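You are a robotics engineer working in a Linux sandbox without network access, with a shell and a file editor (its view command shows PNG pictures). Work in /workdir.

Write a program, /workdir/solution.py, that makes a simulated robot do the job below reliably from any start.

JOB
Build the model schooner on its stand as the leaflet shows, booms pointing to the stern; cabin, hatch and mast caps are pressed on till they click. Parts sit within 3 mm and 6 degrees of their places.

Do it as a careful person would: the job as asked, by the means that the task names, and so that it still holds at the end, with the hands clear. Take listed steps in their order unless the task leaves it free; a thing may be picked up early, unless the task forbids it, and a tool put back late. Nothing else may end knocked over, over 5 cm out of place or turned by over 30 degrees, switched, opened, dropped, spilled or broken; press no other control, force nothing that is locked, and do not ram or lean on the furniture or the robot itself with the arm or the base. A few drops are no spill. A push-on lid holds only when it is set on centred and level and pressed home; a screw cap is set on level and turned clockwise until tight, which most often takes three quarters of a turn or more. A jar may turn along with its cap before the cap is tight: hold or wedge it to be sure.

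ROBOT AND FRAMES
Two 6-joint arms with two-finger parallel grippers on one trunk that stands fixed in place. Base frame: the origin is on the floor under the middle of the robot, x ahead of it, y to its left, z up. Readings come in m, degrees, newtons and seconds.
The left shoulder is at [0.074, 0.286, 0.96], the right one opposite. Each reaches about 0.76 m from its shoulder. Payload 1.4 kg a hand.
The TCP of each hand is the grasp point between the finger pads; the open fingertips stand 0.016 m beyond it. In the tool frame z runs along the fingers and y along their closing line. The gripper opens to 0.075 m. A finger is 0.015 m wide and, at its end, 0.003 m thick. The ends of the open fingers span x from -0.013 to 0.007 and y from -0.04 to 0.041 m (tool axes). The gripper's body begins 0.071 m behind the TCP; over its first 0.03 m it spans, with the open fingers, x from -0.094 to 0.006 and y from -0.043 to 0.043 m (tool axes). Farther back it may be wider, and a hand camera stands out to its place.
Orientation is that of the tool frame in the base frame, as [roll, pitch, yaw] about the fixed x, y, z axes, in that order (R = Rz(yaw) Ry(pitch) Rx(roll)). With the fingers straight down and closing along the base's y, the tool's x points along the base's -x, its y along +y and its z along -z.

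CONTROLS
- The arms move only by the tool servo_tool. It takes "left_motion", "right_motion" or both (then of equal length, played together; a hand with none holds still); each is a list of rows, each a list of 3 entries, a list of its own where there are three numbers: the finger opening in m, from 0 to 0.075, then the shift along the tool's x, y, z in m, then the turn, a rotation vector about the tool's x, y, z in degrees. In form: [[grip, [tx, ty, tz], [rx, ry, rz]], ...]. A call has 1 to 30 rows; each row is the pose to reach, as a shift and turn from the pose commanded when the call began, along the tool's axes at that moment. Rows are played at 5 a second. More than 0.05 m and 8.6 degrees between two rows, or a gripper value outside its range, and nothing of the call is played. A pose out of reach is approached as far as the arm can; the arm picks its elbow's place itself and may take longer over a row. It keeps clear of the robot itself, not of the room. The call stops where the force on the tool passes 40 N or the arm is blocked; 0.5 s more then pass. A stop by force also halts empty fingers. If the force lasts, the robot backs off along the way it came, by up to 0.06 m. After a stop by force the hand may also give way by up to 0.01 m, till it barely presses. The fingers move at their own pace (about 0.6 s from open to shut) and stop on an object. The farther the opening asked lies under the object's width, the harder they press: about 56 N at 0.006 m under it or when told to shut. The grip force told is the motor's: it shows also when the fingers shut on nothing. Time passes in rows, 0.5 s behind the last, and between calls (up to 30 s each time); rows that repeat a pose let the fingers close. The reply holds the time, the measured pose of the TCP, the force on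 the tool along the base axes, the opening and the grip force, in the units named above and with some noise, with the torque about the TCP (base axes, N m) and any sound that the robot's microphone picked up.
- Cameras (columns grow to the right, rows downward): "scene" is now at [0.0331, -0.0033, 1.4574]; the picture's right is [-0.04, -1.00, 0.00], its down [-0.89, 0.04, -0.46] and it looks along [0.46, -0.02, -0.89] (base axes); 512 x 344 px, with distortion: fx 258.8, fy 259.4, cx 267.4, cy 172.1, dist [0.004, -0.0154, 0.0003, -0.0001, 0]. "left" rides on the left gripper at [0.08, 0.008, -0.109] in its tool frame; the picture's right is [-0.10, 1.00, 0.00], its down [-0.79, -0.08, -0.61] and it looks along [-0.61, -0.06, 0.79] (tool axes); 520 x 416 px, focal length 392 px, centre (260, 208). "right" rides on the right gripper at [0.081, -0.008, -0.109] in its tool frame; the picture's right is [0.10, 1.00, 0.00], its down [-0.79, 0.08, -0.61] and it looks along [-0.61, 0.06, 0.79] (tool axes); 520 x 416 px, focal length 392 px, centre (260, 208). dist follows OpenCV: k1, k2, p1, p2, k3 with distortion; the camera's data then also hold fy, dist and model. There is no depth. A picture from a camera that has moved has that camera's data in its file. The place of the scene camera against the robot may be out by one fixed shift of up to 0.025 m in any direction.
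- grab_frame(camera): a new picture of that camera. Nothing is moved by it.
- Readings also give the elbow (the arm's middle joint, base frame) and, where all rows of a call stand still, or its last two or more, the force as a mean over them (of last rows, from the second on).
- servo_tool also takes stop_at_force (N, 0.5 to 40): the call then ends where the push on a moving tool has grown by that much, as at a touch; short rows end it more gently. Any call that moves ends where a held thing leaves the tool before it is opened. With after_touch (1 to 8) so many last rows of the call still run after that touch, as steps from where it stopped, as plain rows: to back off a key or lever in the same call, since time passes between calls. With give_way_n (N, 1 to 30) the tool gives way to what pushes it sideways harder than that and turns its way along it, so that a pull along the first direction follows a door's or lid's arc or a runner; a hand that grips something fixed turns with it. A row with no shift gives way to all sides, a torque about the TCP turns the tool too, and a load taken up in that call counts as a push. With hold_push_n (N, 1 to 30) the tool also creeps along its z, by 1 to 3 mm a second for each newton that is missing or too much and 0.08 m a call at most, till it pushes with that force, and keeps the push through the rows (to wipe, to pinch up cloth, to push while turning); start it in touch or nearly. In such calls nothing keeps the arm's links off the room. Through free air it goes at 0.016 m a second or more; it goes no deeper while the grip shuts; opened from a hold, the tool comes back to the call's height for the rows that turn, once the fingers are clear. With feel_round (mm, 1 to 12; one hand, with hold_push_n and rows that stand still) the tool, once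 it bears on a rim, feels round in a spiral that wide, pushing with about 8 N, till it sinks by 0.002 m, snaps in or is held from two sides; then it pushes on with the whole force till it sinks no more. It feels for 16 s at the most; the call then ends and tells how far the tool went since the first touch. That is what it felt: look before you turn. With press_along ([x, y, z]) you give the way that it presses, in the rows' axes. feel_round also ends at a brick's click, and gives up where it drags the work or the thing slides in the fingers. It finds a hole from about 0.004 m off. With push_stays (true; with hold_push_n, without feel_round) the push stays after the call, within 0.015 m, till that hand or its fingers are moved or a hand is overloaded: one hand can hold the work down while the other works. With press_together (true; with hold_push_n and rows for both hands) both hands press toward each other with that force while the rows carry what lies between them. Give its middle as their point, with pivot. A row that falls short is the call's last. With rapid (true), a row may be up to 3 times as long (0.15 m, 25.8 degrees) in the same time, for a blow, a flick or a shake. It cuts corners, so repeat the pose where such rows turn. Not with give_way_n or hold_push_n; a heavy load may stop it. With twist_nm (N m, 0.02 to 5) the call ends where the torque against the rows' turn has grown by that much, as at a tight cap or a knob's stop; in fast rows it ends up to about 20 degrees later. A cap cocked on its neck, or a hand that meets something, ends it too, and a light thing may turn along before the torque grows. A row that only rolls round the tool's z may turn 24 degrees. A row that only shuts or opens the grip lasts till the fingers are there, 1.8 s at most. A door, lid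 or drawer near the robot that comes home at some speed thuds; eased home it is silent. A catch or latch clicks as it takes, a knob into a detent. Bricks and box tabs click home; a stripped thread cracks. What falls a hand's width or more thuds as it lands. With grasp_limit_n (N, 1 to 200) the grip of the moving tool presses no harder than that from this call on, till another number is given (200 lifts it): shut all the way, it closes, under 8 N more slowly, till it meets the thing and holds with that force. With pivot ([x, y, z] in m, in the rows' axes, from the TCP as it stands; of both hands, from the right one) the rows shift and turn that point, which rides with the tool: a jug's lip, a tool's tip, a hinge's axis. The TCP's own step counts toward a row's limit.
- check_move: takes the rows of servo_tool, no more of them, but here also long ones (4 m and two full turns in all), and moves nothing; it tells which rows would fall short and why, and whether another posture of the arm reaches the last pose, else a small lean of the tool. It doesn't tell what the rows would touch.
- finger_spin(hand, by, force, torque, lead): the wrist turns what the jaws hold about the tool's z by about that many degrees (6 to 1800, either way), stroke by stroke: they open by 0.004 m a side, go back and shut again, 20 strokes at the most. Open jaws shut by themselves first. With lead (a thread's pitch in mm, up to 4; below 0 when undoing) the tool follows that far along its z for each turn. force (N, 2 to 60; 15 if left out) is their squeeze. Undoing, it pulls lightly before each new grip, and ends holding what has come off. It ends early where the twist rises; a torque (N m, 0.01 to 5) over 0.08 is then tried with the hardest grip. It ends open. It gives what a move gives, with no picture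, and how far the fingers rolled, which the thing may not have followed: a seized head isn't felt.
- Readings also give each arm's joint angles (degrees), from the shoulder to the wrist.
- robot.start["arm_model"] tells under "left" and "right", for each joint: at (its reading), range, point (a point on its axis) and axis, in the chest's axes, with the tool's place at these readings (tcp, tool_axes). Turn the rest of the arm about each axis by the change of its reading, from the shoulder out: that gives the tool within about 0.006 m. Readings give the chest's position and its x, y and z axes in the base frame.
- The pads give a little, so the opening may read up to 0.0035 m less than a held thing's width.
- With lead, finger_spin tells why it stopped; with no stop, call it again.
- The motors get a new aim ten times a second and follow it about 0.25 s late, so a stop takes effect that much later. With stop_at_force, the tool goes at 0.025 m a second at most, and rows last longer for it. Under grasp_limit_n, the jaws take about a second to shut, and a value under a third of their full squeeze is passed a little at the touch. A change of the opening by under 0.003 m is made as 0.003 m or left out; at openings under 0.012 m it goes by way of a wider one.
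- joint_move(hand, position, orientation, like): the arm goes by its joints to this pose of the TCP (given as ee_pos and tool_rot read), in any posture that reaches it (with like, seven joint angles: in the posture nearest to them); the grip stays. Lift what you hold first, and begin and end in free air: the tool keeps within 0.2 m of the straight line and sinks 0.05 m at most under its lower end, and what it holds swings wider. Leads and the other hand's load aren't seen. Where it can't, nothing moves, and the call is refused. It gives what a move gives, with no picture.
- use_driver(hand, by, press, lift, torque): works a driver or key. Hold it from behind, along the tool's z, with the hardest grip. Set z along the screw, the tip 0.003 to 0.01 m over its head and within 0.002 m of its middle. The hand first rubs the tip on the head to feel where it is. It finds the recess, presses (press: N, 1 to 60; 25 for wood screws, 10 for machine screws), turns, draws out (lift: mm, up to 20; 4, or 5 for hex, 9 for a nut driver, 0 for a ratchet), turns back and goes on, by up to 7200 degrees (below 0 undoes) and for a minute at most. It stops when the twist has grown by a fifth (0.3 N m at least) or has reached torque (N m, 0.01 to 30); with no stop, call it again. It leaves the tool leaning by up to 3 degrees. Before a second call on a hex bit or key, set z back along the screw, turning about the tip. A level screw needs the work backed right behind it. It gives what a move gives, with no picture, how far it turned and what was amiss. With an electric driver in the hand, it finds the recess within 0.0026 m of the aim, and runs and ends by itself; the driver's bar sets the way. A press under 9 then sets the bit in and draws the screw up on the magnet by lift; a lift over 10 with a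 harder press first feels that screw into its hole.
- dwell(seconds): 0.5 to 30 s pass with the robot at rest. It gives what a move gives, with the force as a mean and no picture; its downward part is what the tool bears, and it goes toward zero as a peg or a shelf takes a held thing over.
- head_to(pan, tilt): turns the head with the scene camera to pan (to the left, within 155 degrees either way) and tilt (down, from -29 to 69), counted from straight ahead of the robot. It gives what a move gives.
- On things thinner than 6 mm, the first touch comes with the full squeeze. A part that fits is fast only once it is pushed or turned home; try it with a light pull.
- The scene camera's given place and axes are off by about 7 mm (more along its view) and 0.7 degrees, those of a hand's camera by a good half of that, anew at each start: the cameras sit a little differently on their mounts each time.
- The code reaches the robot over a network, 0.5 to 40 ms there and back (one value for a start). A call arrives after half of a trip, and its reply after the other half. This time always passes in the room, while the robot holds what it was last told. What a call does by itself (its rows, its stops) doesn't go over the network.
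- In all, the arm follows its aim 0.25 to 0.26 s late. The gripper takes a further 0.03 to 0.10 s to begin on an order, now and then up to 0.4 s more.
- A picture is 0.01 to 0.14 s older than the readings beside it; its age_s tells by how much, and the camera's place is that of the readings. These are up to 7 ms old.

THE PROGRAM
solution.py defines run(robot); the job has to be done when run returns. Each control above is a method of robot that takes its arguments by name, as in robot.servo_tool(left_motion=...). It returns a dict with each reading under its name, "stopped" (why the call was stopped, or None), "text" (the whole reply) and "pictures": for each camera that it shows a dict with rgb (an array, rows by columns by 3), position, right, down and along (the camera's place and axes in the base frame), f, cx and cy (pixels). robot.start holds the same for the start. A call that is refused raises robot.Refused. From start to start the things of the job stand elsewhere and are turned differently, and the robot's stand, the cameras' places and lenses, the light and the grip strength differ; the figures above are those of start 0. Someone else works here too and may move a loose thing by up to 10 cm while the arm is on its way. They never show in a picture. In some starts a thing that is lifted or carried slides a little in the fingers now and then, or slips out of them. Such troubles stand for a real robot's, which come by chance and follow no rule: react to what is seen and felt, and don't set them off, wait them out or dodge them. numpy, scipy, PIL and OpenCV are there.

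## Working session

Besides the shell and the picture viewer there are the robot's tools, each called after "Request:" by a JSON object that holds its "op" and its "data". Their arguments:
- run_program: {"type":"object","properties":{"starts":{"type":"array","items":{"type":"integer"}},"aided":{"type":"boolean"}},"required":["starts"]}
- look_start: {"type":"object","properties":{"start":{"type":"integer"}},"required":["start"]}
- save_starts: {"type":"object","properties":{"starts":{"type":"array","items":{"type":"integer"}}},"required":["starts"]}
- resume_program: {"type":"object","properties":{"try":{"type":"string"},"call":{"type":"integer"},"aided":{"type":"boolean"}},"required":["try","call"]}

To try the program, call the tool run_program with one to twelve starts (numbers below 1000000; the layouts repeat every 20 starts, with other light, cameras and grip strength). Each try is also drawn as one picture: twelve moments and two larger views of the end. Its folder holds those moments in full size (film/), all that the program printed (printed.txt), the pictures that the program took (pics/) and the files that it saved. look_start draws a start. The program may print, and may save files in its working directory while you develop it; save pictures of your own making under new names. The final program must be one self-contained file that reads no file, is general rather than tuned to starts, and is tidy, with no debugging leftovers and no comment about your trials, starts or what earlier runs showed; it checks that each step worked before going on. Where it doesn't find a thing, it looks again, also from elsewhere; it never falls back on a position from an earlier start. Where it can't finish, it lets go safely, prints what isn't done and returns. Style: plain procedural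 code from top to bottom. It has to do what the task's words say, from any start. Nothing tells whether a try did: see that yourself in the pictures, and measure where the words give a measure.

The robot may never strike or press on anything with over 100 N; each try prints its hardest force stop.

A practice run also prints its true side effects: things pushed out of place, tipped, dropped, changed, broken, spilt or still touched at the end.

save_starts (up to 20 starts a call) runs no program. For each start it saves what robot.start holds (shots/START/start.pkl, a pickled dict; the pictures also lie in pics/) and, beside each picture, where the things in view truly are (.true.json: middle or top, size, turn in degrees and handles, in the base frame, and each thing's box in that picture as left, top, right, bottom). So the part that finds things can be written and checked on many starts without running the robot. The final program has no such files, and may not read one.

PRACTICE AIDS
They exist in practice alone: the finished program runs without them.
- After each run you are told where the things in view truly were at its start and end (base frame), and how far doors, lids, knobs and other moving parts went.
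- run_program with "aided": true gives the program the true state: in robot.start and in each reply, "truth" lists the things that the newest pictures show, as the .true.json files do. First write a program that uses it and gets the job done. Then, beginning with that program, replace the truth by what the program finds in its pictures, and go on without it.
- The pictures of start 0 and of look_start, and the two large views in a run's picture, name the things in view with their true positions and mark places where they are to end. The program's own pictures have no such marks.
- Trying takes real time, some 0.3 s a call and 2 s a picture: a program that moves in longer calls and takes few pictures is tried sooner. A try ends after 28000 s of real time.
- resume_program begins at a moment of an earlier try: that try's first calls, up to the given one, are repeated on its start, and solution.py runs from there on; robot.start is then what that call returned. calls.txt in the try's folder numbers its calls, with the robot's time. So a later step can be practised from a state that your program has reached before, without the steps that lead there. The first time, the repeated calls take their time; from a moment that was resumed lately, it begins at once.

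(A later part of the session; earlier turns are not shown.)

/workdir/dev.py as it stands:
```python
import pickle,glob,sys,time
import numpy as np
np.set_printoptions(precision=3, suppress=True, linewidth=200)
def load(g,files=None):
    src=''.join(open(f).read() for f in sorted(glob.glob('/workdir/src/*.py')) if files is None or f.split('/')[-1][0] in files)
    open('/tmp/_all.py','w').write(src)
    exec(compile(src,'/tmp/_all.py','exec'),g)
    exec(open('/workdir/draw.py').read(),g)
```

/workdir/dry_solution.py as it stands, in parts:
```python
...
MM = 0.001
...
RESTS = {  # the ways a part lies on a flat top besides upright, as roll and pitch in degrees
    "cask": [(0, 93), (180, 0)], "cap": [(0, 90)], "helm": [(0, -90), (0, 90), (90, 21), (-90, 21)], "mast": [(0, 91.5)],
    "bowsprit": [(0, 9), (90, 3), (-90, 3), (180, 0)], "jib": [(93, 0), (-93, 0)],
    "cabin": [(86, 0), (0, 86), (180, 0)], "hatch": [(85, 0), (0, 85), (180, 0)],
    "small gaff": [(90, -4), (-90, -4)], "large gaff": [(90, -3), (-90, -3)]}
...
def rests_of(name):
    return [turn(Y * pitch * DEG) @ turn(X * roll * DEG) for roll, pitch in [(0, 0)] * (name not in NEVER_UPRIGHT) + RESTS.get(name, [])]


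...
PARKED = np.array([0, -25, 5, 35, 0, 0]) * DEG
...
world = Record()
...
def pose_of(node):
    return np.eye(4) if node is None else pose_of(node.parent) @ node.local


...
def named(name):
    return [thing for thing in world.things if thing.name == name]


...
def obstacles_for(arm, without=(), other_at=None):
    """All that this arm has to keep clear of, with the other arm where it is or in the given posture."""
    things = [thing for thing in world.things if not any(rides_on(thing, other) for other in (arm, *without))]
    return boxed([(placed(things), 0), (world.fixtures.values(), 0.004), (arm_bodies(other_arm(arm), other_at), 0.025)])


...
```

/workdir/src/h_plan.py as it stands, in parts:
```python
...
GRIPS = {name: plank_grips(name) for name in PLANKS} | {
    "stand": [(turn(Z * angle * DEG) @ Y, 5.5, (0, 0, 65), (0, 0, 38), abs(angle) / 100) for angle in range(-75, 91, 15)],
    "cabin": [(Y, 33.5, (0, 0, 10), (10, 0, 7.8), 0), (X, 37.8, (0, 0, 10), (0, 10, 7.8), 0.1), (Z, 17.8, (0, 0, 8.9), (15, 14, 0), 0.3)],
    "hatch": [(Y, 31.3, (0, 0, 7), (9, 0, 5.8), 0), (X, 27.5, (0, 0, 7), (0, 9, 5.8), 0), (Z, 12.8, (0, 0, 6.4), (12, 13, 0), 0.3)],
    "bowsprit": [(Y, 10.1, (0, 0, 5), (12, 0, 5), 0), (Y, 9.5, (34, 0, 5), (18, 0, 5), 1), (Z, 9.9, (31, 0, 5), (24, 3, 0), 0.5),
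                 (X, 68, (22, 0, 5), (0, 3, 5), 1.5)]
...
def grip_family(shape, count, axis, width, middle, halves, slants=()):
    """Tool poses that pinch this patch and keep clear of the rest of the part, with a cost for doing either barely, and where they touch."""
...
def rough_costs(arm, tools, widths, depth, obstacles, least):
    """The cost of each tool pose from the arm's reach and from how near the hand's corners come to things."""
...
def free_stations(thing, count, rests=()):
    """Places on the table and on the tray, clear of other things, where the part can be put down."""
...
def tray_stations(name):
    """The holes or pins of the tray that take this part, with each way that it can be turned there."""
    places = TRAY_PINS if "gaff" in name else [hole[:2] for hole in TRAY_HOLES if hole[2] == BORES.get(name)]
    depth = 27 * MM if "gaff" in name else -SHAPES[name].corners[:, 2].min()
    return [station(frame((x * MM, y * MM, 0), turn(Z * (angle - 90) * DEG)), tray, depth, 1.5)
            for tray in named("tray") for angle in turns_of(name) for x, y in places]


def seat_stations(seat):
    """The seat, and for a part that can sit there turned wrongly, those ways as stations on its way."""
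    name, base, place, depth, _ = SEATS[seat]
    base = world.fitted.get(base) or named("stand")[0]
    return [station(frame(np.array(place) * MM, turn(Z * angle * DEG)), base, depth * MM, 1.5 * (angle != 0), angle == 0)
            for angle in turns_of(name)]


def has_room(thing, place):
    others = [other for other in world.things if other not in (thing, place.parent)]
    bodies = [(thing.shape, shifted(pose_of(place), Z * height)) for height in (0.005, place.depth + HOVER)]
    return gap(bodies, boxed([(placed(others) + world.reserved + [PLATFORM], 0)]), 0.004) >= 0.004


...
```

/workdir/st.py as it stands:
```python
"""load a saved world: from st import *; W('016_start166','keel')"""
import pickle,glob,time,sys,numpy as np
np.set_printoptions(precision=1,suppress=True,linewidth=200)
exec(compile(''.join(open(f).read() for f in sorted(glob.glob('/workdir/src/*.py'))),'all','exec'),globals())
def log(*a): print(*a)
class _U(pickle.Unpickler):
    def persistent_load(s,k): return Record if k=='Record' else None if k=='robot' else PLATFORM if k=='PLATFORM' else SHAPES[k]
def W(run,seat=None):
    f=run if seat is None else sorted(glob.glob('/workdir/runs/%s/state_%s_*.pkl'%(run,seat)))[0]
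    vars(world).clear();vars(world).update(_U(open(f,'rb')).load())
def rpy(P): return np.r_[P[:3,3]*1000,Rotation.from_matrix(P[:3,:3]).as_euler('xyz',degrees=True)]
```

```bash
cd /workdir; cat src/c_arm.py; cat src/f_motion.py
```

```text
# ---------------------------------------------------------------- the arms

HANDS = ("left", "right")
SIDE = {"left": 1, "right": -1}
OTHER = {"left": "right", "right": "left"}
SHOULDERS = {hand: frame((0.06, 0.3 * SIDE[hand], 0.96)) for hand in HANDS}
UPPER_ARM, FOREARM, WRIST = 0.264, (0.245, 0, 0.06), 0.074
JOINTS = [((0, 0, 0), Z), ((0.02, 0, 0), Y), ((0, 0, UPPER_ARM), Y), (FOREARM, Y), ((WRIST, 0, 0), Z), ((0, 0, 0), X)]
FLANGE = frame((0.1664, 0, -0.044), turn(Y * 90 * DEG))
LOWEST, HIGHEST = np.array([[-100, -70, -62, -84, -84, -114], [100, 110, 80, 84, 84, 114]]) * DEG
LEVERS = np.array([0.55, 0.55, 0.45, 0.27, 0.2, 0.12])
MASSES = [(1, 1.47, (0, 0, 0.132)), (2, 0.98, (0.122, 0, 0.03)), (3, 0.87, (0.066, 0, 0)), (5, 0.8, (0.075, 0, -0.012))]
STIFFNESS = np.array([80, 80, 80, 10, 10, 10])  # newton metres per radian
FRICTION = np.array([[0.16, 0.17, 0.08, 0.12, 0.34, 0.18],  # how far a joint trails its aim, in degrees
                     [0, 0.048, 0.035, 0.1, 0.1, 0]]) * DEG  # and how much more for each newton metre that it bears
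PARKED = np.array([0, -25, 5, 35, 0, 0]) * DEG
DOWN = turn(Y * np.pi)
OPEN = 0.075


def camera_mount(hand):
    along = unit((-0.61, -0.0598 * SIDE[hand], 0.79))
    right = unit(np.cross(np.cross(along, (-0.0975 * SIDE[hand], 0.9952, 0)), along))
    return frame((0.08, 0.008 * SIDE[hand], -0.109), np.array([right, np.cross(along, right), along]).T)


def link_poses(base, q):
    """The poses of the six links and of the tool."""
    poses = [base]
    for (offset, axis), angle in zip(JOINTS, q):
        poses.append(poses[-1] @ frame(offset, turn(axis * angle)))
    return [*poses[1:], poses[-1] @ FLANGE]


def joints_for(base, tool):
    """The joint angles for a pose of the tool, or for many; beyond its reach the arm is stretched toward it."""
    x, y, z, _ = np.moveaxis(inverse(base) @ tool @ inverse(FLANGE), (-2, -1), (0, 1))
    yaw = np.arctan2(y[3], x[3])
    ahead, aside = np.cos(yaw) * x + np.sin(yaw) * y, np.cos(yaw) * y - np.sin(yaw) * x
    pitch = np.arctan2(-z[0], ahead[0])
    out, up = ahead[3] - JOINTS[1][0][0] - WRIST * np.cos(pitch), z[3] + WRIST * np.sin(pitch)
    length = math.hypot(*FOREARM)
    bend = np.arccos(np.clip((out ** 2 + up ** 2 - UPPER_ARM ** 2 - length ** 2) / (2 * UPPER_ARM * length), -1, 1))
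    shoulder = np.arctan2(out, up) - np.arctan2(length * np.sin(bend), UPPER_ARM + length * np.cos(bend))
    elbow = bend - math.atan2(FOREARM[0], FOREARM[2])
    return np.stack([yaw, shoulder, elbow, wrap(pitch - shoulder - elbow),
                     np.arctan2(aside[0], np.hypot(aside[1], aside[2])), np.arctan2(-aside[2], aside[1])], -1)


def joint_effects(q):
    """How each joint nudges the tool, and the weight that each joint bears."""
    poses = link_poses(np.eye(4), q)
    axes = np.array([pose[:3, :3] @ axis for pose, (_, axis) in zip(poses, JOINTS)])
    points = np.array([pose[:3, 3] for pose in poses[:6]])
    torques = sum((np.arange(6) <= link) * (np.cross(carry(poses[link], centre) - points, -9.81 * mass * Z) * axes).sum(1)
                  for link, mass, centre in MASSES)
    return np.vstack([np.cross(axes, poses[6][:3, 3] - points).T, axes.T]), torques


def finger_bodies(side, opening=0.0):
    levels = [(16, -5, 0, 0, 2.7), (-11, -32, 0, 1.2, 7.6), (-47, -70, 3, 6, 22.6), (-64, -94, 4, 6, 25)]
    sections = [np.array([(7, front, z), (7, outer, z), (heel, back, z), (heel, outer, z)]) + Y * opening / 2
                for z, heel, front, back, outer in levels]
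    return [(np.vstack(pair) * (1, side, 1), "black") for pair in zip(sections, sections[1:])]


def block(xs, ys, zs, step=15):
    return make_shape([(box(xs, ys, zs), "black")], step=step)


FINGERS = {side: make_shape(finger_bodies(side), step=5) for side in (1, -1)}
OPEN_FINGERS = make_shape(finger_bodies(1, OPEN / MM) + finger_bodies(-1, OPEN / MM), creases=False)
OPEN_FINGERS.shares *= OPEN_FINGERS.points[:, 2] > -44 * MM
PALM = block((-94, 9), (-45, 45), (-100, -62))
MOTOR = block((-82, -6), (-38, 38), (-200, -100))
CAMERA_STALK = {hand: block((0, 101), (8 * SIDE[hand] - 15, 8 * SIDE[hand] + 15), (-138, -99)) for hand in HANDS}
LINKS = {1: block((-35, 35), (-45, 45), (0, 300), 30), 2: block((-35, 280), (-42, 42), (0, 95), 30),
         3: block((-35, 108), (-45, 45), (-38, 85), 30)}
COLUMN = block((-55, 55), (-55, 55), (-95, 60), 30)
PLATFORM = (block((-200, 168), (-424, 424), (800, 867), 12), np.eye(4))


def gripper(tool, opening):
    """The fingers and the palm of a hand, as (shape, pose) pairs."""
    return [(FINGERS[side], tool @ frame(Y * side * opening / 2)) for side in (1, -1)] + [(PALM, tool)]


# ---------------------------------------------------------------- moving

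RUN_UP = np.array([0.35, 0.6, 0.6, 0.8, 0.9, 0.8]) * DEG


def leeway(arm, q):
    """How far each joint is from its limit; the wrist also has to stay ahead of the shoulder."""
    reading, upper, lower = q - arm.errors[0], q[..., 1:2], q[..., 1:2] + q[..., 2:3]
    out = UPPER_ARM * np.sin(upper) + FOREARM[0] * np.cos(lower) + FOREARM[2] * np.sin(lower)
    return np.where(out > 0.08, np.minimum(reading - LOWEST, HIGHEST - reading), -1)


def is_cramped(arm, q, margin):
    """Whether the hand comes that near to its own upper arm or to the column under it."""
    if q[2] + q[3] < 70 * DEG:
        return False
    bodies, column = arm_bodies(arm, q, OPEN), (COLUMN, arm.parent.local @ frame(axes=turn(Z * q[0])))
    return gap(bodies[:3] + bodies[-1:], boxed([([bodies[4], column], 0)]), margin, floor=0) < margin


def reach(arm, tool):
    """The joint angles for this pose of the tool, or None."""
    q = joints_for(arm.parent.local, tool)
    return q if leeway(arm, q).min() > 0 and not is_cramped(arm, q, 0.016) else None


def joints_or_trouble(arm, tool):
    q = reach(arm, tool)
    if q is None:
        raise Trouble("out of the %s arm's reach" % arm.name)
    return q


def tool_at(arm, q):
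    return link_poses(arm.parent.local, q)[6]


def load_of(arm):
    return next((thing for thing in world.things if thing.parent is arm), None)


def other_arm(arm):
    return world.arms[OTHER[arm.name]]


def obstacles_for(arm, without=(), other_at=None):
    """All that this arm has to keep clear of, with the other arm where it is or in the given posture."""
    things = [thing for thing in world.things if not any(rides_on(thing, other) for other in (arm, *without))]
    return boxed([(placed(things), 0), (world.fixtures.values(), 0.004), (arm_bodies(other_arm(arm), other_at), 0.025)])


def boxed(groups):
    """Obstacles from groups of bodies, each group with a distance to keep on top."""
    bodies = [body for group, _ in groups for body in group]
    clouds = [carry(pose, shape.cloud) for shape, pose in bodies]
    return Record(bodies=bodies, clouds=clouds, pads=np.array([pad for group, pad in groups for _ in group]),
                  low=np.array([cloud.min(0) for cloud in clouds]), high=np.array([cloud.max(0) for cloud in clouds]))


def gap(bodies, obstacles, enough=0.05, floor=TABLE, hopeless=-3 * MM):
    """The least distance of these bodies from the table and the obstacles, up to what is enough."""
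    least = enough
    for shape, pose in bodies:
        corners = carry(pose, shape.corners)
        low, high = corners.min(0), corners.max(0)
        least = min(least, low[2] - floor)
        apart = np.maximum(obstacles.low - high, low - obstacles.high).max(1) - obstacles.pads
        for k in np.flatnonzero(apart < least):
            if least < hopeless:
                return least
            (other, other_pose), cloud, pad = obstacles.bodies[k], obstacles.clouds[k], obstacles.pads[k]
            near = cloud[(np.maximum(low - cloud, cloud - high) < max(least, 0) + pad).all(1)]
            if len(near):
                least = min(least, clearance(shape, (near - pose[:3, 3]) @ pose[:3, :3]).min() - pad)
            least = min(least, clearance(other, carry(inverse(other_pose) @ pose, shape.cloud)).min() - pad)
    return least


def moving_bodies(arm, q, opening=None):
    """The bodies of the arm and of its load at these joint angles."""
    bodies = arm_bodies(arm, q, opening)
    return bodies + [(thing.shape, bodies[2][1] @ thing.local) for thing in world.things if thing.parent is arm]


def span(one, two):
    return np.linalg.norm((one - two) * LEVERS, axis=-1)


def within_limits(arm, q):
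    return np.clip(q, LOWEST + arm.errors[0] + DEG, HIGHEST + arm.errors[0] - DEG)


def tightened(corners, is_free):
    """The way with its needless corners left out and the others drawn in."""
    rest, corners = corners[1:], corners[:1]
    while rest:
        skip = next((n for n in range(len(rest) - 1, 0, -1) if is_free(corners[-1], rest[n])), 0)
        corners, rest = corners + [rest[skip]], rest[skip + 1:]
    for share, k in itertools.product((0.6, 0.35, 0.2), range(1, len(corners) - 1)):
        before, corner, after = corners[k - 1:k + 2]
        chord = before + (after - before) * span(before, corner) / (span(before, corner) + span(corner, after))
        nearer = corner + share * (chord - corner)
        if is_free(before, nearer) and is_free(nearer, after):
            corners[k] = nearer
    return corners


def find_way(arm, goal):
    """Corner postures of a free way to the goal: two trees of postures grow from its ends till they meet."""
    obstacles, start, opening = obstacles_for(arm), arm.q, max(arm.opening, arm.width)
    limits = np.minimum(np.minimum(leeway(arm, start), leeway(arm, goal)), 0) - 1e-9
    ends = [(gap(moving_bodies(arm, end, opening), obstacles, hopeless=-1) - 2 * MM, end) for end in (start, goal)]

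    def advance(a, b, margin):
        done, last = 0.0, a
        while done < span(a, b):
            q = a + (b - a) * done / span(a, b)
            needed = min(margin, *(room + 8 * margin * span(q, end) for room, end in ends))
            spare = gap(moving_bodies(arm, q, opening), obstacles, needed + 0.04, hopeless=needed) - needed
            if spare < 0 or (leeway(arm, q) < limits).any() or (span(q, start) > 0.03 and is_cramped(arm, q, 0.012)):
                return last
            done, last = done + 0.6 * spare + 0.005, q
        return b

    def grow(tree, toward, margin):
        branch = tree[span(np.array([branch[-1] for branch in tree]), toward).argmin()]
        tip = advance(branch[-1], toward, margin)
        if tip is toward or span(tip, branch[-1]) > 0.01:
            tree.append(branch + [tip if tip is toward else 0.8 * tip + 0.2 * branch[-1]])
        return tip is toward

    for margin, rounds in ((0.022, 80), (0.013, 200), (0.005, 500)):
        trees = [[start]], [[goal]]
        for k in range(rounds):
            near, far = trees[k % 2], trees[1 - k % 2]
            if k < 11:
                aim = joints_for(arm.parent.local, shifted(tool_at(arm, near[0][0]), Z * 0.04 * ((k + 1) // 2)))
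            else:
                tip = near[world.random.integers(len(near))][-1]
                aim = tip + world.random.uniform() * (PARKED - tip) * (0, 1, 1, 0.5, 0.5, 0) * (k % 3 > 0)
                aim = aim + world.random.normal(size=6) * world.random.uniform(0.02, 0.16) / np.sqrt(LEVERS)
            count = len(near)
            if k:
                grow(near, within_limits(arm, aim), margin)
            if (len(near) > count or not k) and grow(far, near[-1][-1], margin):
                if margin < 0.01: log("  hard way", margin, k)  #D
                return tightened(trees[0][-1] + trees[1][-1][-2::-1], lambda a, b: advance(a, b, margin) is b)
    log("no way", [round(room * 1000) for room, _ in ends], start / DEG, goal / DEG)  #D
    raise Trouble("no free way for the %s arm" % arm.name)


def note_loss(thing):
    """A held thing has left the fingers: it has slid home if it was on a pin or in a hole, else it has to be found again."""
    if thing.socket:
        settle(thing, thing.socket)
        thing.misses = 2
    else:
        forget(thing)


def send(arm, aims):
    """Plays these poses, given as the robot reads them, as rows."""
    for first in range(0, len(aims), 30):
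        rows = [inverse(arm.command) @ aim for aim in aims[first:first + 30]]
        rows = [[arm.opening, row[:3, 3].tolist(), (turn_of(row[:3, :3]) / DEG).tolist()] for row in rows]
        reply = note_reply(world.robot.servo_tool(**{arm.name + "_motion": rows}))
        arm.command = aims[first:first + 30][-1]
        world.clicks += any(sound in str(reply.get("heard")) for sound in ("click", "snap"))
        if reply.get("heard"): log("  heard", reply["heard"])  #D
        if "out of reach" in reply["text"]:
            log("  short row", arm.q / DEG)  #D
            arm.synced = False
        if reply["stopped"]:
            for each in world.arms.values():
                each.command, each.synced = read_tool(reply, each.name), False
            for load in filter(None, map(load_of, world.arms.values())) if "left the tool" in reply["stopped"] else ():
                note_loss(load)
            raise Trouble("the %s arm was stopped: %s" % (arm.name, reply["stopped"]))


def aim_for(arm, q, push):
    """What to ask of the joints so that they rest at q: ahead of it by their friction, by the load and by a push of the tool."""
    effects, torques = joint_effects(q)
    load, point = load_of(arm), Z * 0.016
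    if load:
        point, push = carry(load.local, load.shape.centre), push + Z * sum(solid.weight for solid in load.shape.solids)
    extra = effects.T @ np.concatenate([push, np.cross(tool_at(arm, q)[:3, :3] @ point, push)])
    lead = np.where(arm.forward, 1, -1) * (FRICTION[0] + FRICTION[1] * abs(torques)) + arm.trim
    lead += extra * (1 / STIFFNESS + np.maximum(arm.errors[1], 0) * (norm(push) > 4))
    return np.clip(q - (arm.errors * error_terms(arm, q)).sum(0) + lead, LOWEST, HIGHEST)


def play(arm, path, pushes=(0, 0, 0)):
    """Follows a path of true joint angles, with a push for all of it or for each posture."""
    aims, last, asked = [], arm.q, joints_for(SHOULDERS[arm.name], arm.command)
    for q, push in zip(path, np.broadcast_to(pushes, (len(path), 3))):
        back = np.where(arm.forward, last - q, q - last) * LEVERS
        arm.forward, last = arm.forward ^ (back > 0.45 * MM), np.where((back < 0) | (back > 0.45 * MM), q, last)
        aim = aim_for(arm, q, push)
        step = joint_effects(aim)[0] @ (aim - asked)
        count = math.ceil(max(norm(step[:3]) / 0.042, norm(step[3:]) / (7.2 * DEG), 1))
        aims += [link_poses(SHOULDERS[arm.name], each)[6] for each in np.linspace(asked, aim, count + 1)[1:]]
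        asked = aim
    send(arm, aims)


def note_trim(arm, q):
    """Learns from where a slow move through free air has ended how the aim has to be trimmed."""
    arm.trim = np.clip(arm.trim + (q - arm.q) / (1.4 + 0.6 * arm.trims), -3 * DEG, 3 * DEG)
    arm.trims = min(arm.trims + 1, 3)


def sync(arm):
    """Makes the robot's commanded pose known again, by a move of the joints to where the arm is."""
    aim = link_poses(SHOULDERS[arm.name], aim_for(arm, arm.q, np.zeros(3)))[6]
    angles = Rotation.from_matrix(aim[:3, :3]).as_euler("xyz", degrees=True)
    try:
        note_reply(world.robot.joint_move(hand=arm.name, position=aim[:3, 3].tolist(), orientation=angles.tolist()))
        arm.command, arm.synced = aim, True
    except world.robot.Refused:
        log("  sync refused")  #D
        arm.synced = False


def travel(arm, goal):
    """Goes to a posture by a free way; the other arm is parked if it is in the way."""
    other = boxed([(arm_bodies(other_arm(arm)), 0.025)])
    if goal is not PARKED and not load_of(other_arm(arm)):
        if min(gap(moving_bodies(arm, q), other, floor=0) for q in np.linspace(goal, arm.q, 5)[:-1]) < 0.02:
            park(other_arm(arm))
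    arm.trim, arm.trims = np.zeros(6), 0
    if not arm.synced:
        sync(arm)
    corners, path = find_way(arm, goal), []
    for a, b in zip(corners, corners[1:]):
        tools = [tool_at(arm, q) for q in np.linspace(a, b, 6)]
        steps = [step_between(one, two) for one, two in zip(tools, tools[1:])]
        count = math.ceil(5 * max(max(norm(step[:3]) / 0.035, norm(step[3:]) / (6 * DEG)) for step in steps) + 1e-6)
        path += [*np.linspace(a, b, count + 1)[1:], b]
    play(arm, path)
    if span(arm.q, goal) > 0.012:
        play(arm, [goal] * 3)
    if span(arm.q, goal) > 0.03:
        arm.synced = False
        raise Trouble("the %s arm didn't get where it was sent" % arm.name)


def park(arm):
    if abs(arm.q - PARKED).max() > 5 * DEG:
        travel(arm, PARKED)


def glide(arm, goal, pace=0.01, push=(0, 0, 0)):
    """Moves the tool straight to the goal, by that far a row. Returns the joint angles that it should end with."""
    start = pose_of(arm)
    step = step_between(start, goal)
    count = math.ceil(max(norm(step[:3]) / pace, norm(step[3:]) / (4 * DEG), 1))
    path = [joints_for(arm.parent.local, nudged(start, step * min(1, k / count))) for k in range(1, count + 2)]
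    play(arm, path, push)
    return path[-1]


def run_in(arm, goal, back):
    """Comes to the goal from a little way back, so that each joint always runs in from the same side."""
    q = joints_or_trouble(arm, goal)
    run = joints_for(arm.parent.local, shifted(goal, back)) - q
    run = np.maximum(abs(run), RUN_UP) * np.where(run > -0.02 * DEG, 1, -1)
    run *= min(1, *((leeway(arm, q) + 3 * DEG) / abs(run)), 5 * DEG / abs(run).max())
    play(arm, [q + run * share for share in (0.7, 1, 1, 0.6, 0.3, 0.15, 0.06, 0, 0)])
    note_trim(arm, q)


def set_opening(arm, opening):
    arm.opening = opening
    send(arm, [arm.command] * 2)


# ---------------------------------------------------------------- choosing where to look from

def view_postures(arm, target, distance, count, tilt):
    """Postures in which the camera looks past the fingertips at the target, from about that distance."""
    mount = arm.camera.local
    for _ in range(count):
        yaw, pitch, roll, far, up, side = world.random.uniform(-1, 1, 6)
        axes = turn(Z * yaw * np.pi) @ turn(Y * (pitch + 0.3) * -tilt * DEG) @ turn(X * roll * tilt * 0.7 * DEG) @ DOWN
        sight = mount[:3, :3] @ unit((0.12 * side, -0.2 + 0.1 * up, 1))
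        q = reach(arm, frame(target - axes @ (mount[:3, 3] + sight * distance * (1 + 0.12 * far)), axes))
        if q is not None and leeway(arm, q).min() > 3 * DEG:
            yield q


def view_from(arm, q, without=()):
    """What the arm's camera would have before it in this posture."""
    blockers = placed(thing for thing in world.things if not rides_on(thing, arm) and thing not in without)
    own = moving_bodies(arm, q, OPEN)
    return Record(pose=own[2][1] @ arm.camera.local, focal=392, centre=np.array([260, 208]), size=np.array([520, 416]),
                  blockers=blockers + own[:3] + own[8:] + arm_bodies(other_arm(arm)))


def first_free(arm, postures, avoid=()):
    """The first of these postures that leaves the open hand plenty of room, or None."""
    obstacles = [obstacles_for(arm, other_at=None if load_of(other_arm(arm)) else PARKED), boxed([([PLATFORM, *avoid], 0.02)])]
    return next((q for q in postures if all(gap(moving_bodies(arm, q, OPEN), each) > 0.018 for each in obstacles)), None)


def best_view(arm, things, target, distance, earlier=(), avoid=()):
    """A free posture from which the things show well near the target, from another side than the earlier places, or None."""
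    scored = []
    for q in itertools.islice(view_postures(arm, target, distance, 2000, 65), 100):
        amounts = []
        for thing in things:
            view, pose = view_from(arm, q, [thing]), pose_of(thing)
            edges = visible_edges(thing.shape, pose, view)
            amounts.append(edges.weights @ np.exp(-np.linalg.norm(carry(pose, thing.shape.points[edges.index]) - target, axis=1) / 0.06))
        sight = view.pose[:3, 3] - target
        fresh = min([1] + [0.1 + norm(np.cross(unit(sight), unit(place - target))) for place in earlier])
        fresh *= 1 + (len(things) > 1 and in_sight(view_from(arm, q), target[None])[0])
        scored.append((np.prod(amounts) ** (1 / len(things)) * fresh / norm(sight) / (1 + 0.3 * span(q, arm.q)), len(scored), q))
    return first_free(arm, [q for score, _, q in sorted(scored, reverse=True) if score > 0], avoid)


def go_to_see(things, target, distance, earlier=(), avoid=(), arms=None):
    """Brings the camera of an empty hand to where it shows these things. Returns that arm, or None."""
    arms = arms or sorted(world.arms.values(), key=lambda arm: norm(arm.parent.local[:3, 3] - target))
    for factor, arm in itertools.product((1, 1.35, 1.8), arms):
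        posture = None if load_of(arm) else best_view(arm, things, target, distance * factor, earlier, avoid)
        if posture is not None:
            arm.opening = OPEN
            travel(arm, posture)
            return arm
    return None
```

```bash
cd /workdir; cat oracle.py | head -80; cat fake.py; cat ds.sh
```

```text
import dev;dev.load(globals());from dev import *
import json,os
KEY={'model stand':'stand','model cask':'cask','model bowsprit':'bowsprit','model cabin':'cabin','cargo hatch':'hatch','model mast':'mast','large gaff sail':'large gaff','small gaff sail':'small gaff','jib sail':'jib','model helm':'helm','black keel':'keel','red hull plank':'red plank','white hull plank':'white plank','yellow hull plank':'yellow plank','blue hull plank':'blue plank','model deck':'deck','mast cap':'cap'}
def layout(n):
    if not os.path.exists('v/layouts.pkl'):
        A={k:{} for k in range(20)}
        def add(k,ts):
            for t in ts or []:
                if t['name'] in KEY and not any(u['name']==t['name'] and (norm(np.subtract(u['centre'],t['centre']))<.03 or KEY[t['name']] not in ROUND) for u in A[k].values()): A[k][len(A[k])]=t
        for k in range(20):
            for f in glob.glob(f'shots/{k}/pics/*.true.json'): add(k,json.load(open(f))['things'])
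        for d in sorted(glob.glob('runs/01*/log.pkl')):
            for l in pickle.load(open(d,'rb'))[:60]: add(int(d.split('start')[1].split('/')[0])%20,l['reply'].get('truth'))
        pickle.dump({k:list(v.values()) for k,v in A.items()},open('v/layouts.pkl','wb'))
    return pickle.load(open('v/layouts.pkl','rb'))[n]
def true_pose(t):
    k=KEY[t['name']];sh=SHAPES[k];R=turn(Z*t['yaw']*DEG);ti=t['tilt']
    if ti>3: R=R@(turn(Y*ti*DEG) if k in('cask',) or k=='bowsprit' and ti<20 else turn(-Y*ti*DEG) if k=='helm' else turn(X*ti*DEG))
    P=frame(t['centre']-R@sh.centre,R)
    if k=='bowsprit' and ti<20: P=shifted(P,Z*(TABLE-carry(P,sh.corners)[:,2].min()))
    if k in PLANKS or k=='stand': P[2,3]=TABLE
    return P
def setup(n):
    begin(Record(start=pickle.load(open(f'shots/{n}/start.pkl','rb'))));T=layout(n);world.fitted={}
    for a in world.arms.values(): a.reading=PARKED-a.errors[0];update_arm(a)
    def add(k,P,d=0): world.things.append(add_node(k,P,spread(1,1),shape=SHAPES[k],depth=d))
    m=sorted([t for t in T if t['name']=='model mast'],key=lambda t:-t['centre'][1])[0]
    tray=frame([*m['centre'][:2],TRAY_TOP],turn(Z*(m['yaw']+90)*DEG));add('tray',tray)
    for k,p,d in TRAY_SEATS: add(k,tray@frame(np.array([*p,0])*MM,turn(-Z*np.pi/2)),d*MM)
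    for t in T:
        if KEY[t['name']] not in('mast','jib','small gaff'): add(KEY[t['name']],true_pose(t))
    world.table=ConvexHull(np.vstack([carry(p,s.corners)[:,:2] for s,p in placed(world.things)])).equations
    world.fixtures.append((block((0,900),(0,50),(740,1400),40),frame(Y*max(.46,max(carry(p,s.corners)[:,1].max() for s,p in placed(world.things))+.02))))
    world.fitted['stand']=named('stand')[0]
if __name__=='__main__':
    for n in range(20):
        setup(n);print(n,len(world.things),[k for k in SHAPES if len(named(k))<1+(k in ROUND) and k!='leaflet'])
    for n in GRIPS:
        t=time.time();g=grips_of(n);print(n,len(g.poses),np.percentile(g.costs,[0,10,50,90]),round(time.time()-t,1))
"""fake.py layout.. : kinematic dry run of the whole job with the true layout"""
import sys,pickle,time,os,numpy as np
from scipy.spatial.transform import Rotation
g={};exec(compile(open('/workdir/dry_solution.py').read(),'/workdir/dry_solution.py','exec'),g);globals().update({k:v for k,v in g.items() if k!='__name__'})
class Fake:
    class Refused(Exception):pass
    def __init__(s,n):
        s.start=pickle.load(open(f'/workdir/shots/{n}/start.pkl','rb'));s.T={h:read_tool(s.start,h) for h in HANDS};s.w={h:.075 for h in HANDS};s.t=0;s.hold=0
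        s.m={h:inverse(s.T[h])@make_view(s.start['pictures'][h]).pose for h in HANDS}
    def reply(s):
        s.t+=.5;r=dict(stopped=None,text='',clock=s.t,left_force=0,right_force=0)
        for h in HANDS: r.update({h+'_ee_pos':s.T[h][:3,3],h+'_tool_rot':Rotation.from_matrix(s.T[h][:3,:3]).as_euler('xyz',degrees=True),h+'_width':s.w[h]})
        return r
    def servo_tool(s,**k):
        for h in HANDS:
            if h+'_motion' in k:
                last=np.eye(4)
                for w,t,r in k[h+'_motion']:
                    T=frame(t,turn(np.radians(r)));d=step_between(last,T);last=T;s.t+=.2
                    assert norm(d[:3])<.05 and norm(d[3:])<np.radians(8.6),d
                s.T[h]=s.T[h]@T;s.w[h]=max(w,s.hold-.001)
        return s.reply()
    def joint_move(s,hand,position,orientation): s.T[hand]=frame(position,Rotation.from_euler('xyz',orientation,degrees=True).as_matrix());return s.reply()
    def head_to(s,**k):return s.reply()
def true_pose(t):
    k=TRUE[t['name']];sh=SHAPES[k];R=turn(Z*t['yaw']*DEG);ti=t['tilt']
    if ti>3: R=R@(turn(Y*ti*DEG) if k in('cask',) or k=='bowsprit' and ti<20 else turn(-Y*ti*DEG) if k=='helm' else turn(X*ti*DEG))
    P=frame(t['centre']-R@sh.centre,R)
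    if k=='bowsprit' and ti<20: P=shifted(P,Z*(TABLE-carry(P,sh.corners)[:,2].min()))
    if k in PLANKS or k=='stand': P[2,3]=TABLE
    return P
def setup(n):
    import glob
    seed,n=divmod(n,20);f=glob.glob('/workdir/runs/015_start%d/world.pkl'%(140+n))+[f for f in sorted(glob.glob('/workdir/runs/*/world.pkl')) if int(f.split('start')[-1].split('/')[0])%20==n and f.split('/')[-2]>'016']
    world.random=np.random.default_rng(seed+1)
    if not f or n==9 and len(f)==1: setup0(n)
    else:
        W=pickle.load(open(f[-1],'rb'))
        for k,p,so in sorted(W['things'],key=lambda t:t[0]!='tray'):
            if k not in('mast','jib','small gaff'): th=add_thing(k,p,spread(1,1));th.socket=socket_at(k,p)
        stock_tray();note_walls();fill()
    if seed:
        r=np.random.default_rng(seed*100+n);S=frame(r.uniform(-.015,.015,3)*(1,1,0))
        for t in world.things:
            if t.parent is None: t.local=S@t.local
        for t in world.things:
            if t.parent is None and t.name not in('tray','leaflet') and carry(t.local,t.shape.corners)[:,2].min()<TABLE+.004 and not any(lies_on(o,t) for o in neighbours_of(t,.004)):
                for _ in range(20):
                    c=middle_of(t);P=frame(c+r.uniform(-.03,.03,3)*(1,1,0),turn(Z*r.uniform(-1,1)*(.3 if t.name in BIG else 3.1)))@frame(-c)@t.local
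                    if gap([(t.shape,P)],boxed([(placed(o for o in world.things if o is not t),0)]),floor=0)>.006 and carry(P,t.shape.corners)[:,0].min()>.2: t.local=P;break
        note_walls()
def setup0(n):
    T=pickle.load(open('/workdir/v/layouts.pkl','rb'))[n]
    m=sorted([t for t in T if t['name']=='model mast'],key=lambda t:-t['centre'][1])[0]
    add_thing('tray',frame([*m['centre'][:2],TRAY_TOP],turn(Z*(m['yaw']+90)*DEG)),spread(1,1));stock_tray()
    for t in T:
        if TRUE[t['name']] not in('mast','jib','small gaff'):
            th=add_thing(TRUE[t['name']],true_pose(t),spread(1,1))
            if th.name=='large gaff': th.socket=next((p for p in tray_stations(th.name) if norm(step_between(pose_of(p),pose_of(th))[:3])<.005),None)
    far=max(carry(p,s.corners)[:,0].max() for s,p in placed(world.things))
    add_thing('leaflet',frame((max(.68,far-.1),0,TABLE)),spread(1,1));note_walls();fill()
def fill():
    for k in SMALL+BIG:
        while is_missing(k):
            g['world'].table=np.array([[1.,0,-.6]]);world.site=frame((.42,0,TABLE),turn(-Z*1.6));th=add_thing(k,np.eye(4),spread(1,1));th.local=free_stations(th,1)[0].local;print('made up',k)
    for a in world.arms.values(): park(a)
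def fake_look(arm,*slips):
    world.robot.pics+=1
    for t in world.things: t.misses=0
    return Record(pose=pose_of(arm.camera),camera=arm.camera,fits={t:Record(good=True,score=1,count=50) for t in world.things})
def fake_grasp(thing,plan): world.robot._robot.hold=plan.width;return grasp(thing,plan)
def fake_press(arm,clicks): world.clicks+=1
def fake_let_go(thing,socket):
    if socket: arm=thing.parent;glide(arm,tool_for(thing,socket,0))
    let_go(thing,socket)
def quiet(*a):
    if VERB or not str(a[0]).startswith('  ') and a[0]!='FITTED' or a[0]=='  room': log(*a)
VERB=os.environ.get('V')
g.update(SAVE=False,look=fake_look,say=lambda *a:0,report_seat=lambda *a:0,grasp=fake_grasp,press=fake_press,let_go=fake_let_go,log=quiet,aim_for=lambda arm,q,push:np.clip(q-(arm.errors*error_terms(arm,q)).sum(0),LOWEST,HIGHEST),search=lambda *a:0,note_trim=lambda *a:0)
def fake_put_down(thing,place):
    put_down(thing,place);P=pose_of(thing);down=P[2,:3];best=max(rests_of(thing.name),key=lambda r:max((r@s[:3,:3])[2]@down for s in spins_of(thing.name)))
    if max((best@s[:3,:3])[2]@down for s in spins_of(thing.name))<.999:
        print('TOPPLE',thing.name);m=middle_of(thing);thing.local=resting(thing.name,turn(Z*world.random.uniform(0,6.3))@best,np.array([*m[:2],max(grounds_near(m,thing.name))]))
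def fake_persist(step,*a):
    try: return g['_persist'](step,*a)
    except Trouble:
        save_state('/workdir/v/dry/%d.pkl'%n);print('FAILED',a);raise KeyboardInterrupt
g.update(put_down=fake_put_down,persist=fake_persist,TRIES=9)
if os.environ.get('FAST'): g.update(go_to_see=lambda things,target,d,earlier=(),avoid=(),arms=None:None if arms else world.arms['left'])
if __name__=='__main__':
    os.chdir('/tmp')
    for n in map(int,sys.argv[1:]):
        print('=== layout',n);g['look_round']=lambda:setup(n);g['print']=lambda *a:(print(*a,flush=True) if str(a[0]).strip(".") and a[1:]!=('TROUBLE','') else 0);run(Fake(n%20))
for n in "$@"; do echo "$n: $(grep -c legs v/dry/$n.txt) moves $(grep -c Trouble v/dry/$n.txt) troubles $(grep -h 'FAILED\|CRASH' v/dry/$n.txt | head -1| cut -c1-60) $(grep -h END v/dry/$n.txt | awk '{printf "%d s cpu %d fitted %d",$3,$11,$13}')"; done
```

```bash
cd /workdir; export OMP_NUM_THREADS=1 OPENBLAS_NUM_THREADS=1; cat > t76.py <<'E'
from st import *
W('v/dry/8.pkl');t=named('bowsprit')[0];t.parent=None
for fam in GRIPS['bowsprit']:
    axis,width,middle,halves,cost,*sl=fam
    P,c,con=grip_family(t.shape,1500,axis,width,middle,halves,*sl)
    wd=np.full(len(P),width*MM)
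    def ok(st): return np.hstack([np.isfinite(rough_costs(a,pose_of(st)@P,wd,st.depth,obstacles_for(a,[t],PARKED),MM)) for a in world.arms.values()])
    S={}
    for k,r in enumerate(rests_of(t.name)): S[str(RESTS[t.name][k])]=np.any([ok(s) for s in free_stations(t,30,[r])],0)
    S['tray']=np.any([ok(s) for s in tray_stations(t.name) if has_room(t,s)],0);S['seat']=ok(seat_stations('bowsprit')[0])
    print(fam,len(P))
    for a in S: print('  ',a.ljust(10),[int((S[a]&S[b]).sum()) for b in S])
print(rpy(world.site),list(world.fitted))
E
python t76.py; grep -h "bowsprit" runs/016*/printed.txt | grep "legs" | cut -c1-150
```

```text
(array([0., 1., 0.]), 10.1, (0, 0, 5), (12, 0, 5), 0) 1339
   (0, 9)     [606, 0, 0, 0, 95, 34]
   (90, 3)    [0, 0, 0, 0, 0, 0]
   (-90, 3)   [0, 0, 0, 0, 0, 0]
   (180, 0)   [0, 0, 0, 100, 0, 0]
   tray       [95, 0, 0, 0, 101, 23]
   seat       [34, 0, 0, 0, 23, 59]
(array([0., 1., 0.]), 9.5, (34, 0, 5), (18, 0, 5), 1) 1342
   (0, 9)     [289, 0, 0, 0, 88, 52]
   (90, 3)    [0, 0, 0, 0, 0, 0]
   (-90, 3)   [0, 0, 0, 0, 0, 0]
   (180, 0)   [0, 0, 0, 72, 0, 0]
   tray       [88, 0, 0, 0, 199, 47]
   seat       [52, 0, 0, 0, 47, 259]
(array([0., 0., 1.]), 9.9, (31, 0, 5), (24, 3, 0), 0.5) 851
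   (0, 9)     [0, 0, 0, 0, 0, 0]
   (90, 3)    [0, 34, 0, 0, 0, 0]
   (-90, 3)   [0, 0, 28, 0, 0, 4]
   (180, 0)   [0, 0, 0, 0, 0, 0]
   tray       [0, 0, 0, 0, 0, 0]
   seat       [0, 0, 4, 0, 0, 101]
(array([1., 0., 0.]), 68, (22, 0, 5), (0, 3, 5), 1.5) 1332
   (0, 9)     [112, 0, 0, 0, 99, 18]
   (90, 3)    [0, 8, 0, 0, 0, 0]
   (-90, 3)   [0, 0, 6, 0, 0, 0]
   (180, 0)   [0, 0, 0, 109, 0, 0]
   tray       [99, 0, 0, 0, 139, 27]
   seat       [18, 0, 0, 0, 27, 42]
(array([1., 0., 0.]), 68, (22, 1.6, 5), (0, 1, 4), 2, [-66, -42]) 1336
   (0, 9)     [65, 0, 0, 0, 65, 0]
   (90, 3)    [0, 44, 0, 0, 0, 0]
   (-90, 3)   [0, 0, 0, 0, 0, 0]
   (180, 0)   [0, 0, 0, 0, 0, 0]
   tray       [65, 0, 0, 0, 176, 0]
   seat       [0, 0, 0, 0, 0, 0]
(array([-1., -0., -0.]), 68, (22, 1.6, 5), (0, 1, 4), 2, [42, 66]) 1321
   (0, 9)     [0, 0, 0, 0, 0, 0]
   (90, 3)    [0, 4, 0, 0, 0, 0]
   (-90, 3)   [0, 0, 0, 0, 0, 0]
   (180, 0)   [0, 0, 0, 0, 0, 0]
   tray       [0, 0, 0, 0, 36, 0]
   seat       [0, 0, 0, 0, 0, 0]
(array([1., 0., 0.]), 68, (22, -1.6, 5), (0, 1, 4), 2, [42, 66]) 1335
   (0, 9)     [0, 0, 0, 0, 0, 0]
   (90, 3)    [0, 0, 0, 0, 0, 0]
   (-90, 3)   [0, 0, 6, 0, 0, 0]
   (180, 0)   [0, 0, 0, 0, 0, 0]
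   tray       [0, 0, 0, 0, 72, 0]
   seat       [0, 0, 0, 0, 0, 0]
(array([-1., -0., -0.]), 68, (22, -1.6, 5), (0, 1, 4), 2, [-66, -42]) 1345
   (0, 9)     [82, 0, 0, 0, 82, 82]
   (90, 3)    [0, 0, 0, 0, 0, 0]
   (-90, 3)   [0, 0, 42, 0, 0, 0]
   (180, 0)   [0, 0, 0, 0, 0, 0]
   tray       [82, 0, 0, 0, 172, 172]
   seat       [82, 0, 0, 0, 172, 220]
[466.1 111.3 740.   -0.    0.  -82.3] ['keel', 'red plank', 'white plank', 'yellow plank', 'blue plank', 'deck', 'cabin', 'hatch', 'helm']
1457 bowsprit right legs 2 value 17.6 width 9.9 tilt 11 to [272.3  52.1 745.7]
1527 bowsprit left legs 1 value 8.1 width 9.9 tilt 4 to [310.9  67.5 745.7]
1566 bowsprit left legs 1 value 8.1 width 9.9 tilt 3 to [424.9 311.  745.7]
1610 bowsprit left legs 1 value 8.1 width 9.9 tilt 3 to [345.4 354.8 745.7]
1657 bowsprit left legs 1 value 8.0 width 9.9 tilt 4 to [471.9 273.2 745.7]
1695 bowsprit left legs 1 value 8.1 width 9.9 tilt 4 to [327.3 343.1 745.7]
1733 bowsprit left legs 1 value 8.0 width 9.9 tilt 4 to [471.2 223.3 745.7]
2775 bowsprit left legs 1 value 8.1 width 9.9 tilt 4 to [361.9 321.4 745.7]
2823 bowsprit left legs 1 value 8.2 width 9.9 tilt 5 to [501.  225.9 745.7]
2865 bowsprit left legs 1 value 8.3 width 9.9 tilt 5 to [317.9 221.8 745.7]
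2903 bowsprit left legs 1 value 8.1 width 9.9 tilt 4 to [516.5 216.3 745.7]
2947 bowsprit left legs 1 value 8.0 width 9.9 tilt 4 to [442.4 404.6 745.7]
2983 bowsprit left legs 1 value 8.1 width 9.9 tilt 4 to [352.7 279.7 745.7]
2627 bowsprit left legs 1 value 5.5 width 10.1 tilt 37 to [ 502.2 -110.8  837.7]
2676 bowsprit left legs 1 value 6.0 width 10.1 tilt 35 to [ 502.1 -110.8  837.7]
1153 bowsprit right legs 1 value 6.6 width 68.0 tilt 9 to [ 480.9 -140.8  837.7]
1286 bowsprit right legs 1 value 4.6 width 10.1 tilt 23 to [ 475.9 -103.2  837.8]
1246 bowsprit left legs 1 value 7.1 width 10.1 tilt 51 to [406.1 263.6 837.7]
2054 bowsprit right legs 2 value 12.1 width 9.5 tilt 35 to [331.1 115.  749.1]
2120 bowsprit left legs 1 value 5.8 width 10.1 tilt 18 to [467.3 -52.6 837.6]
```

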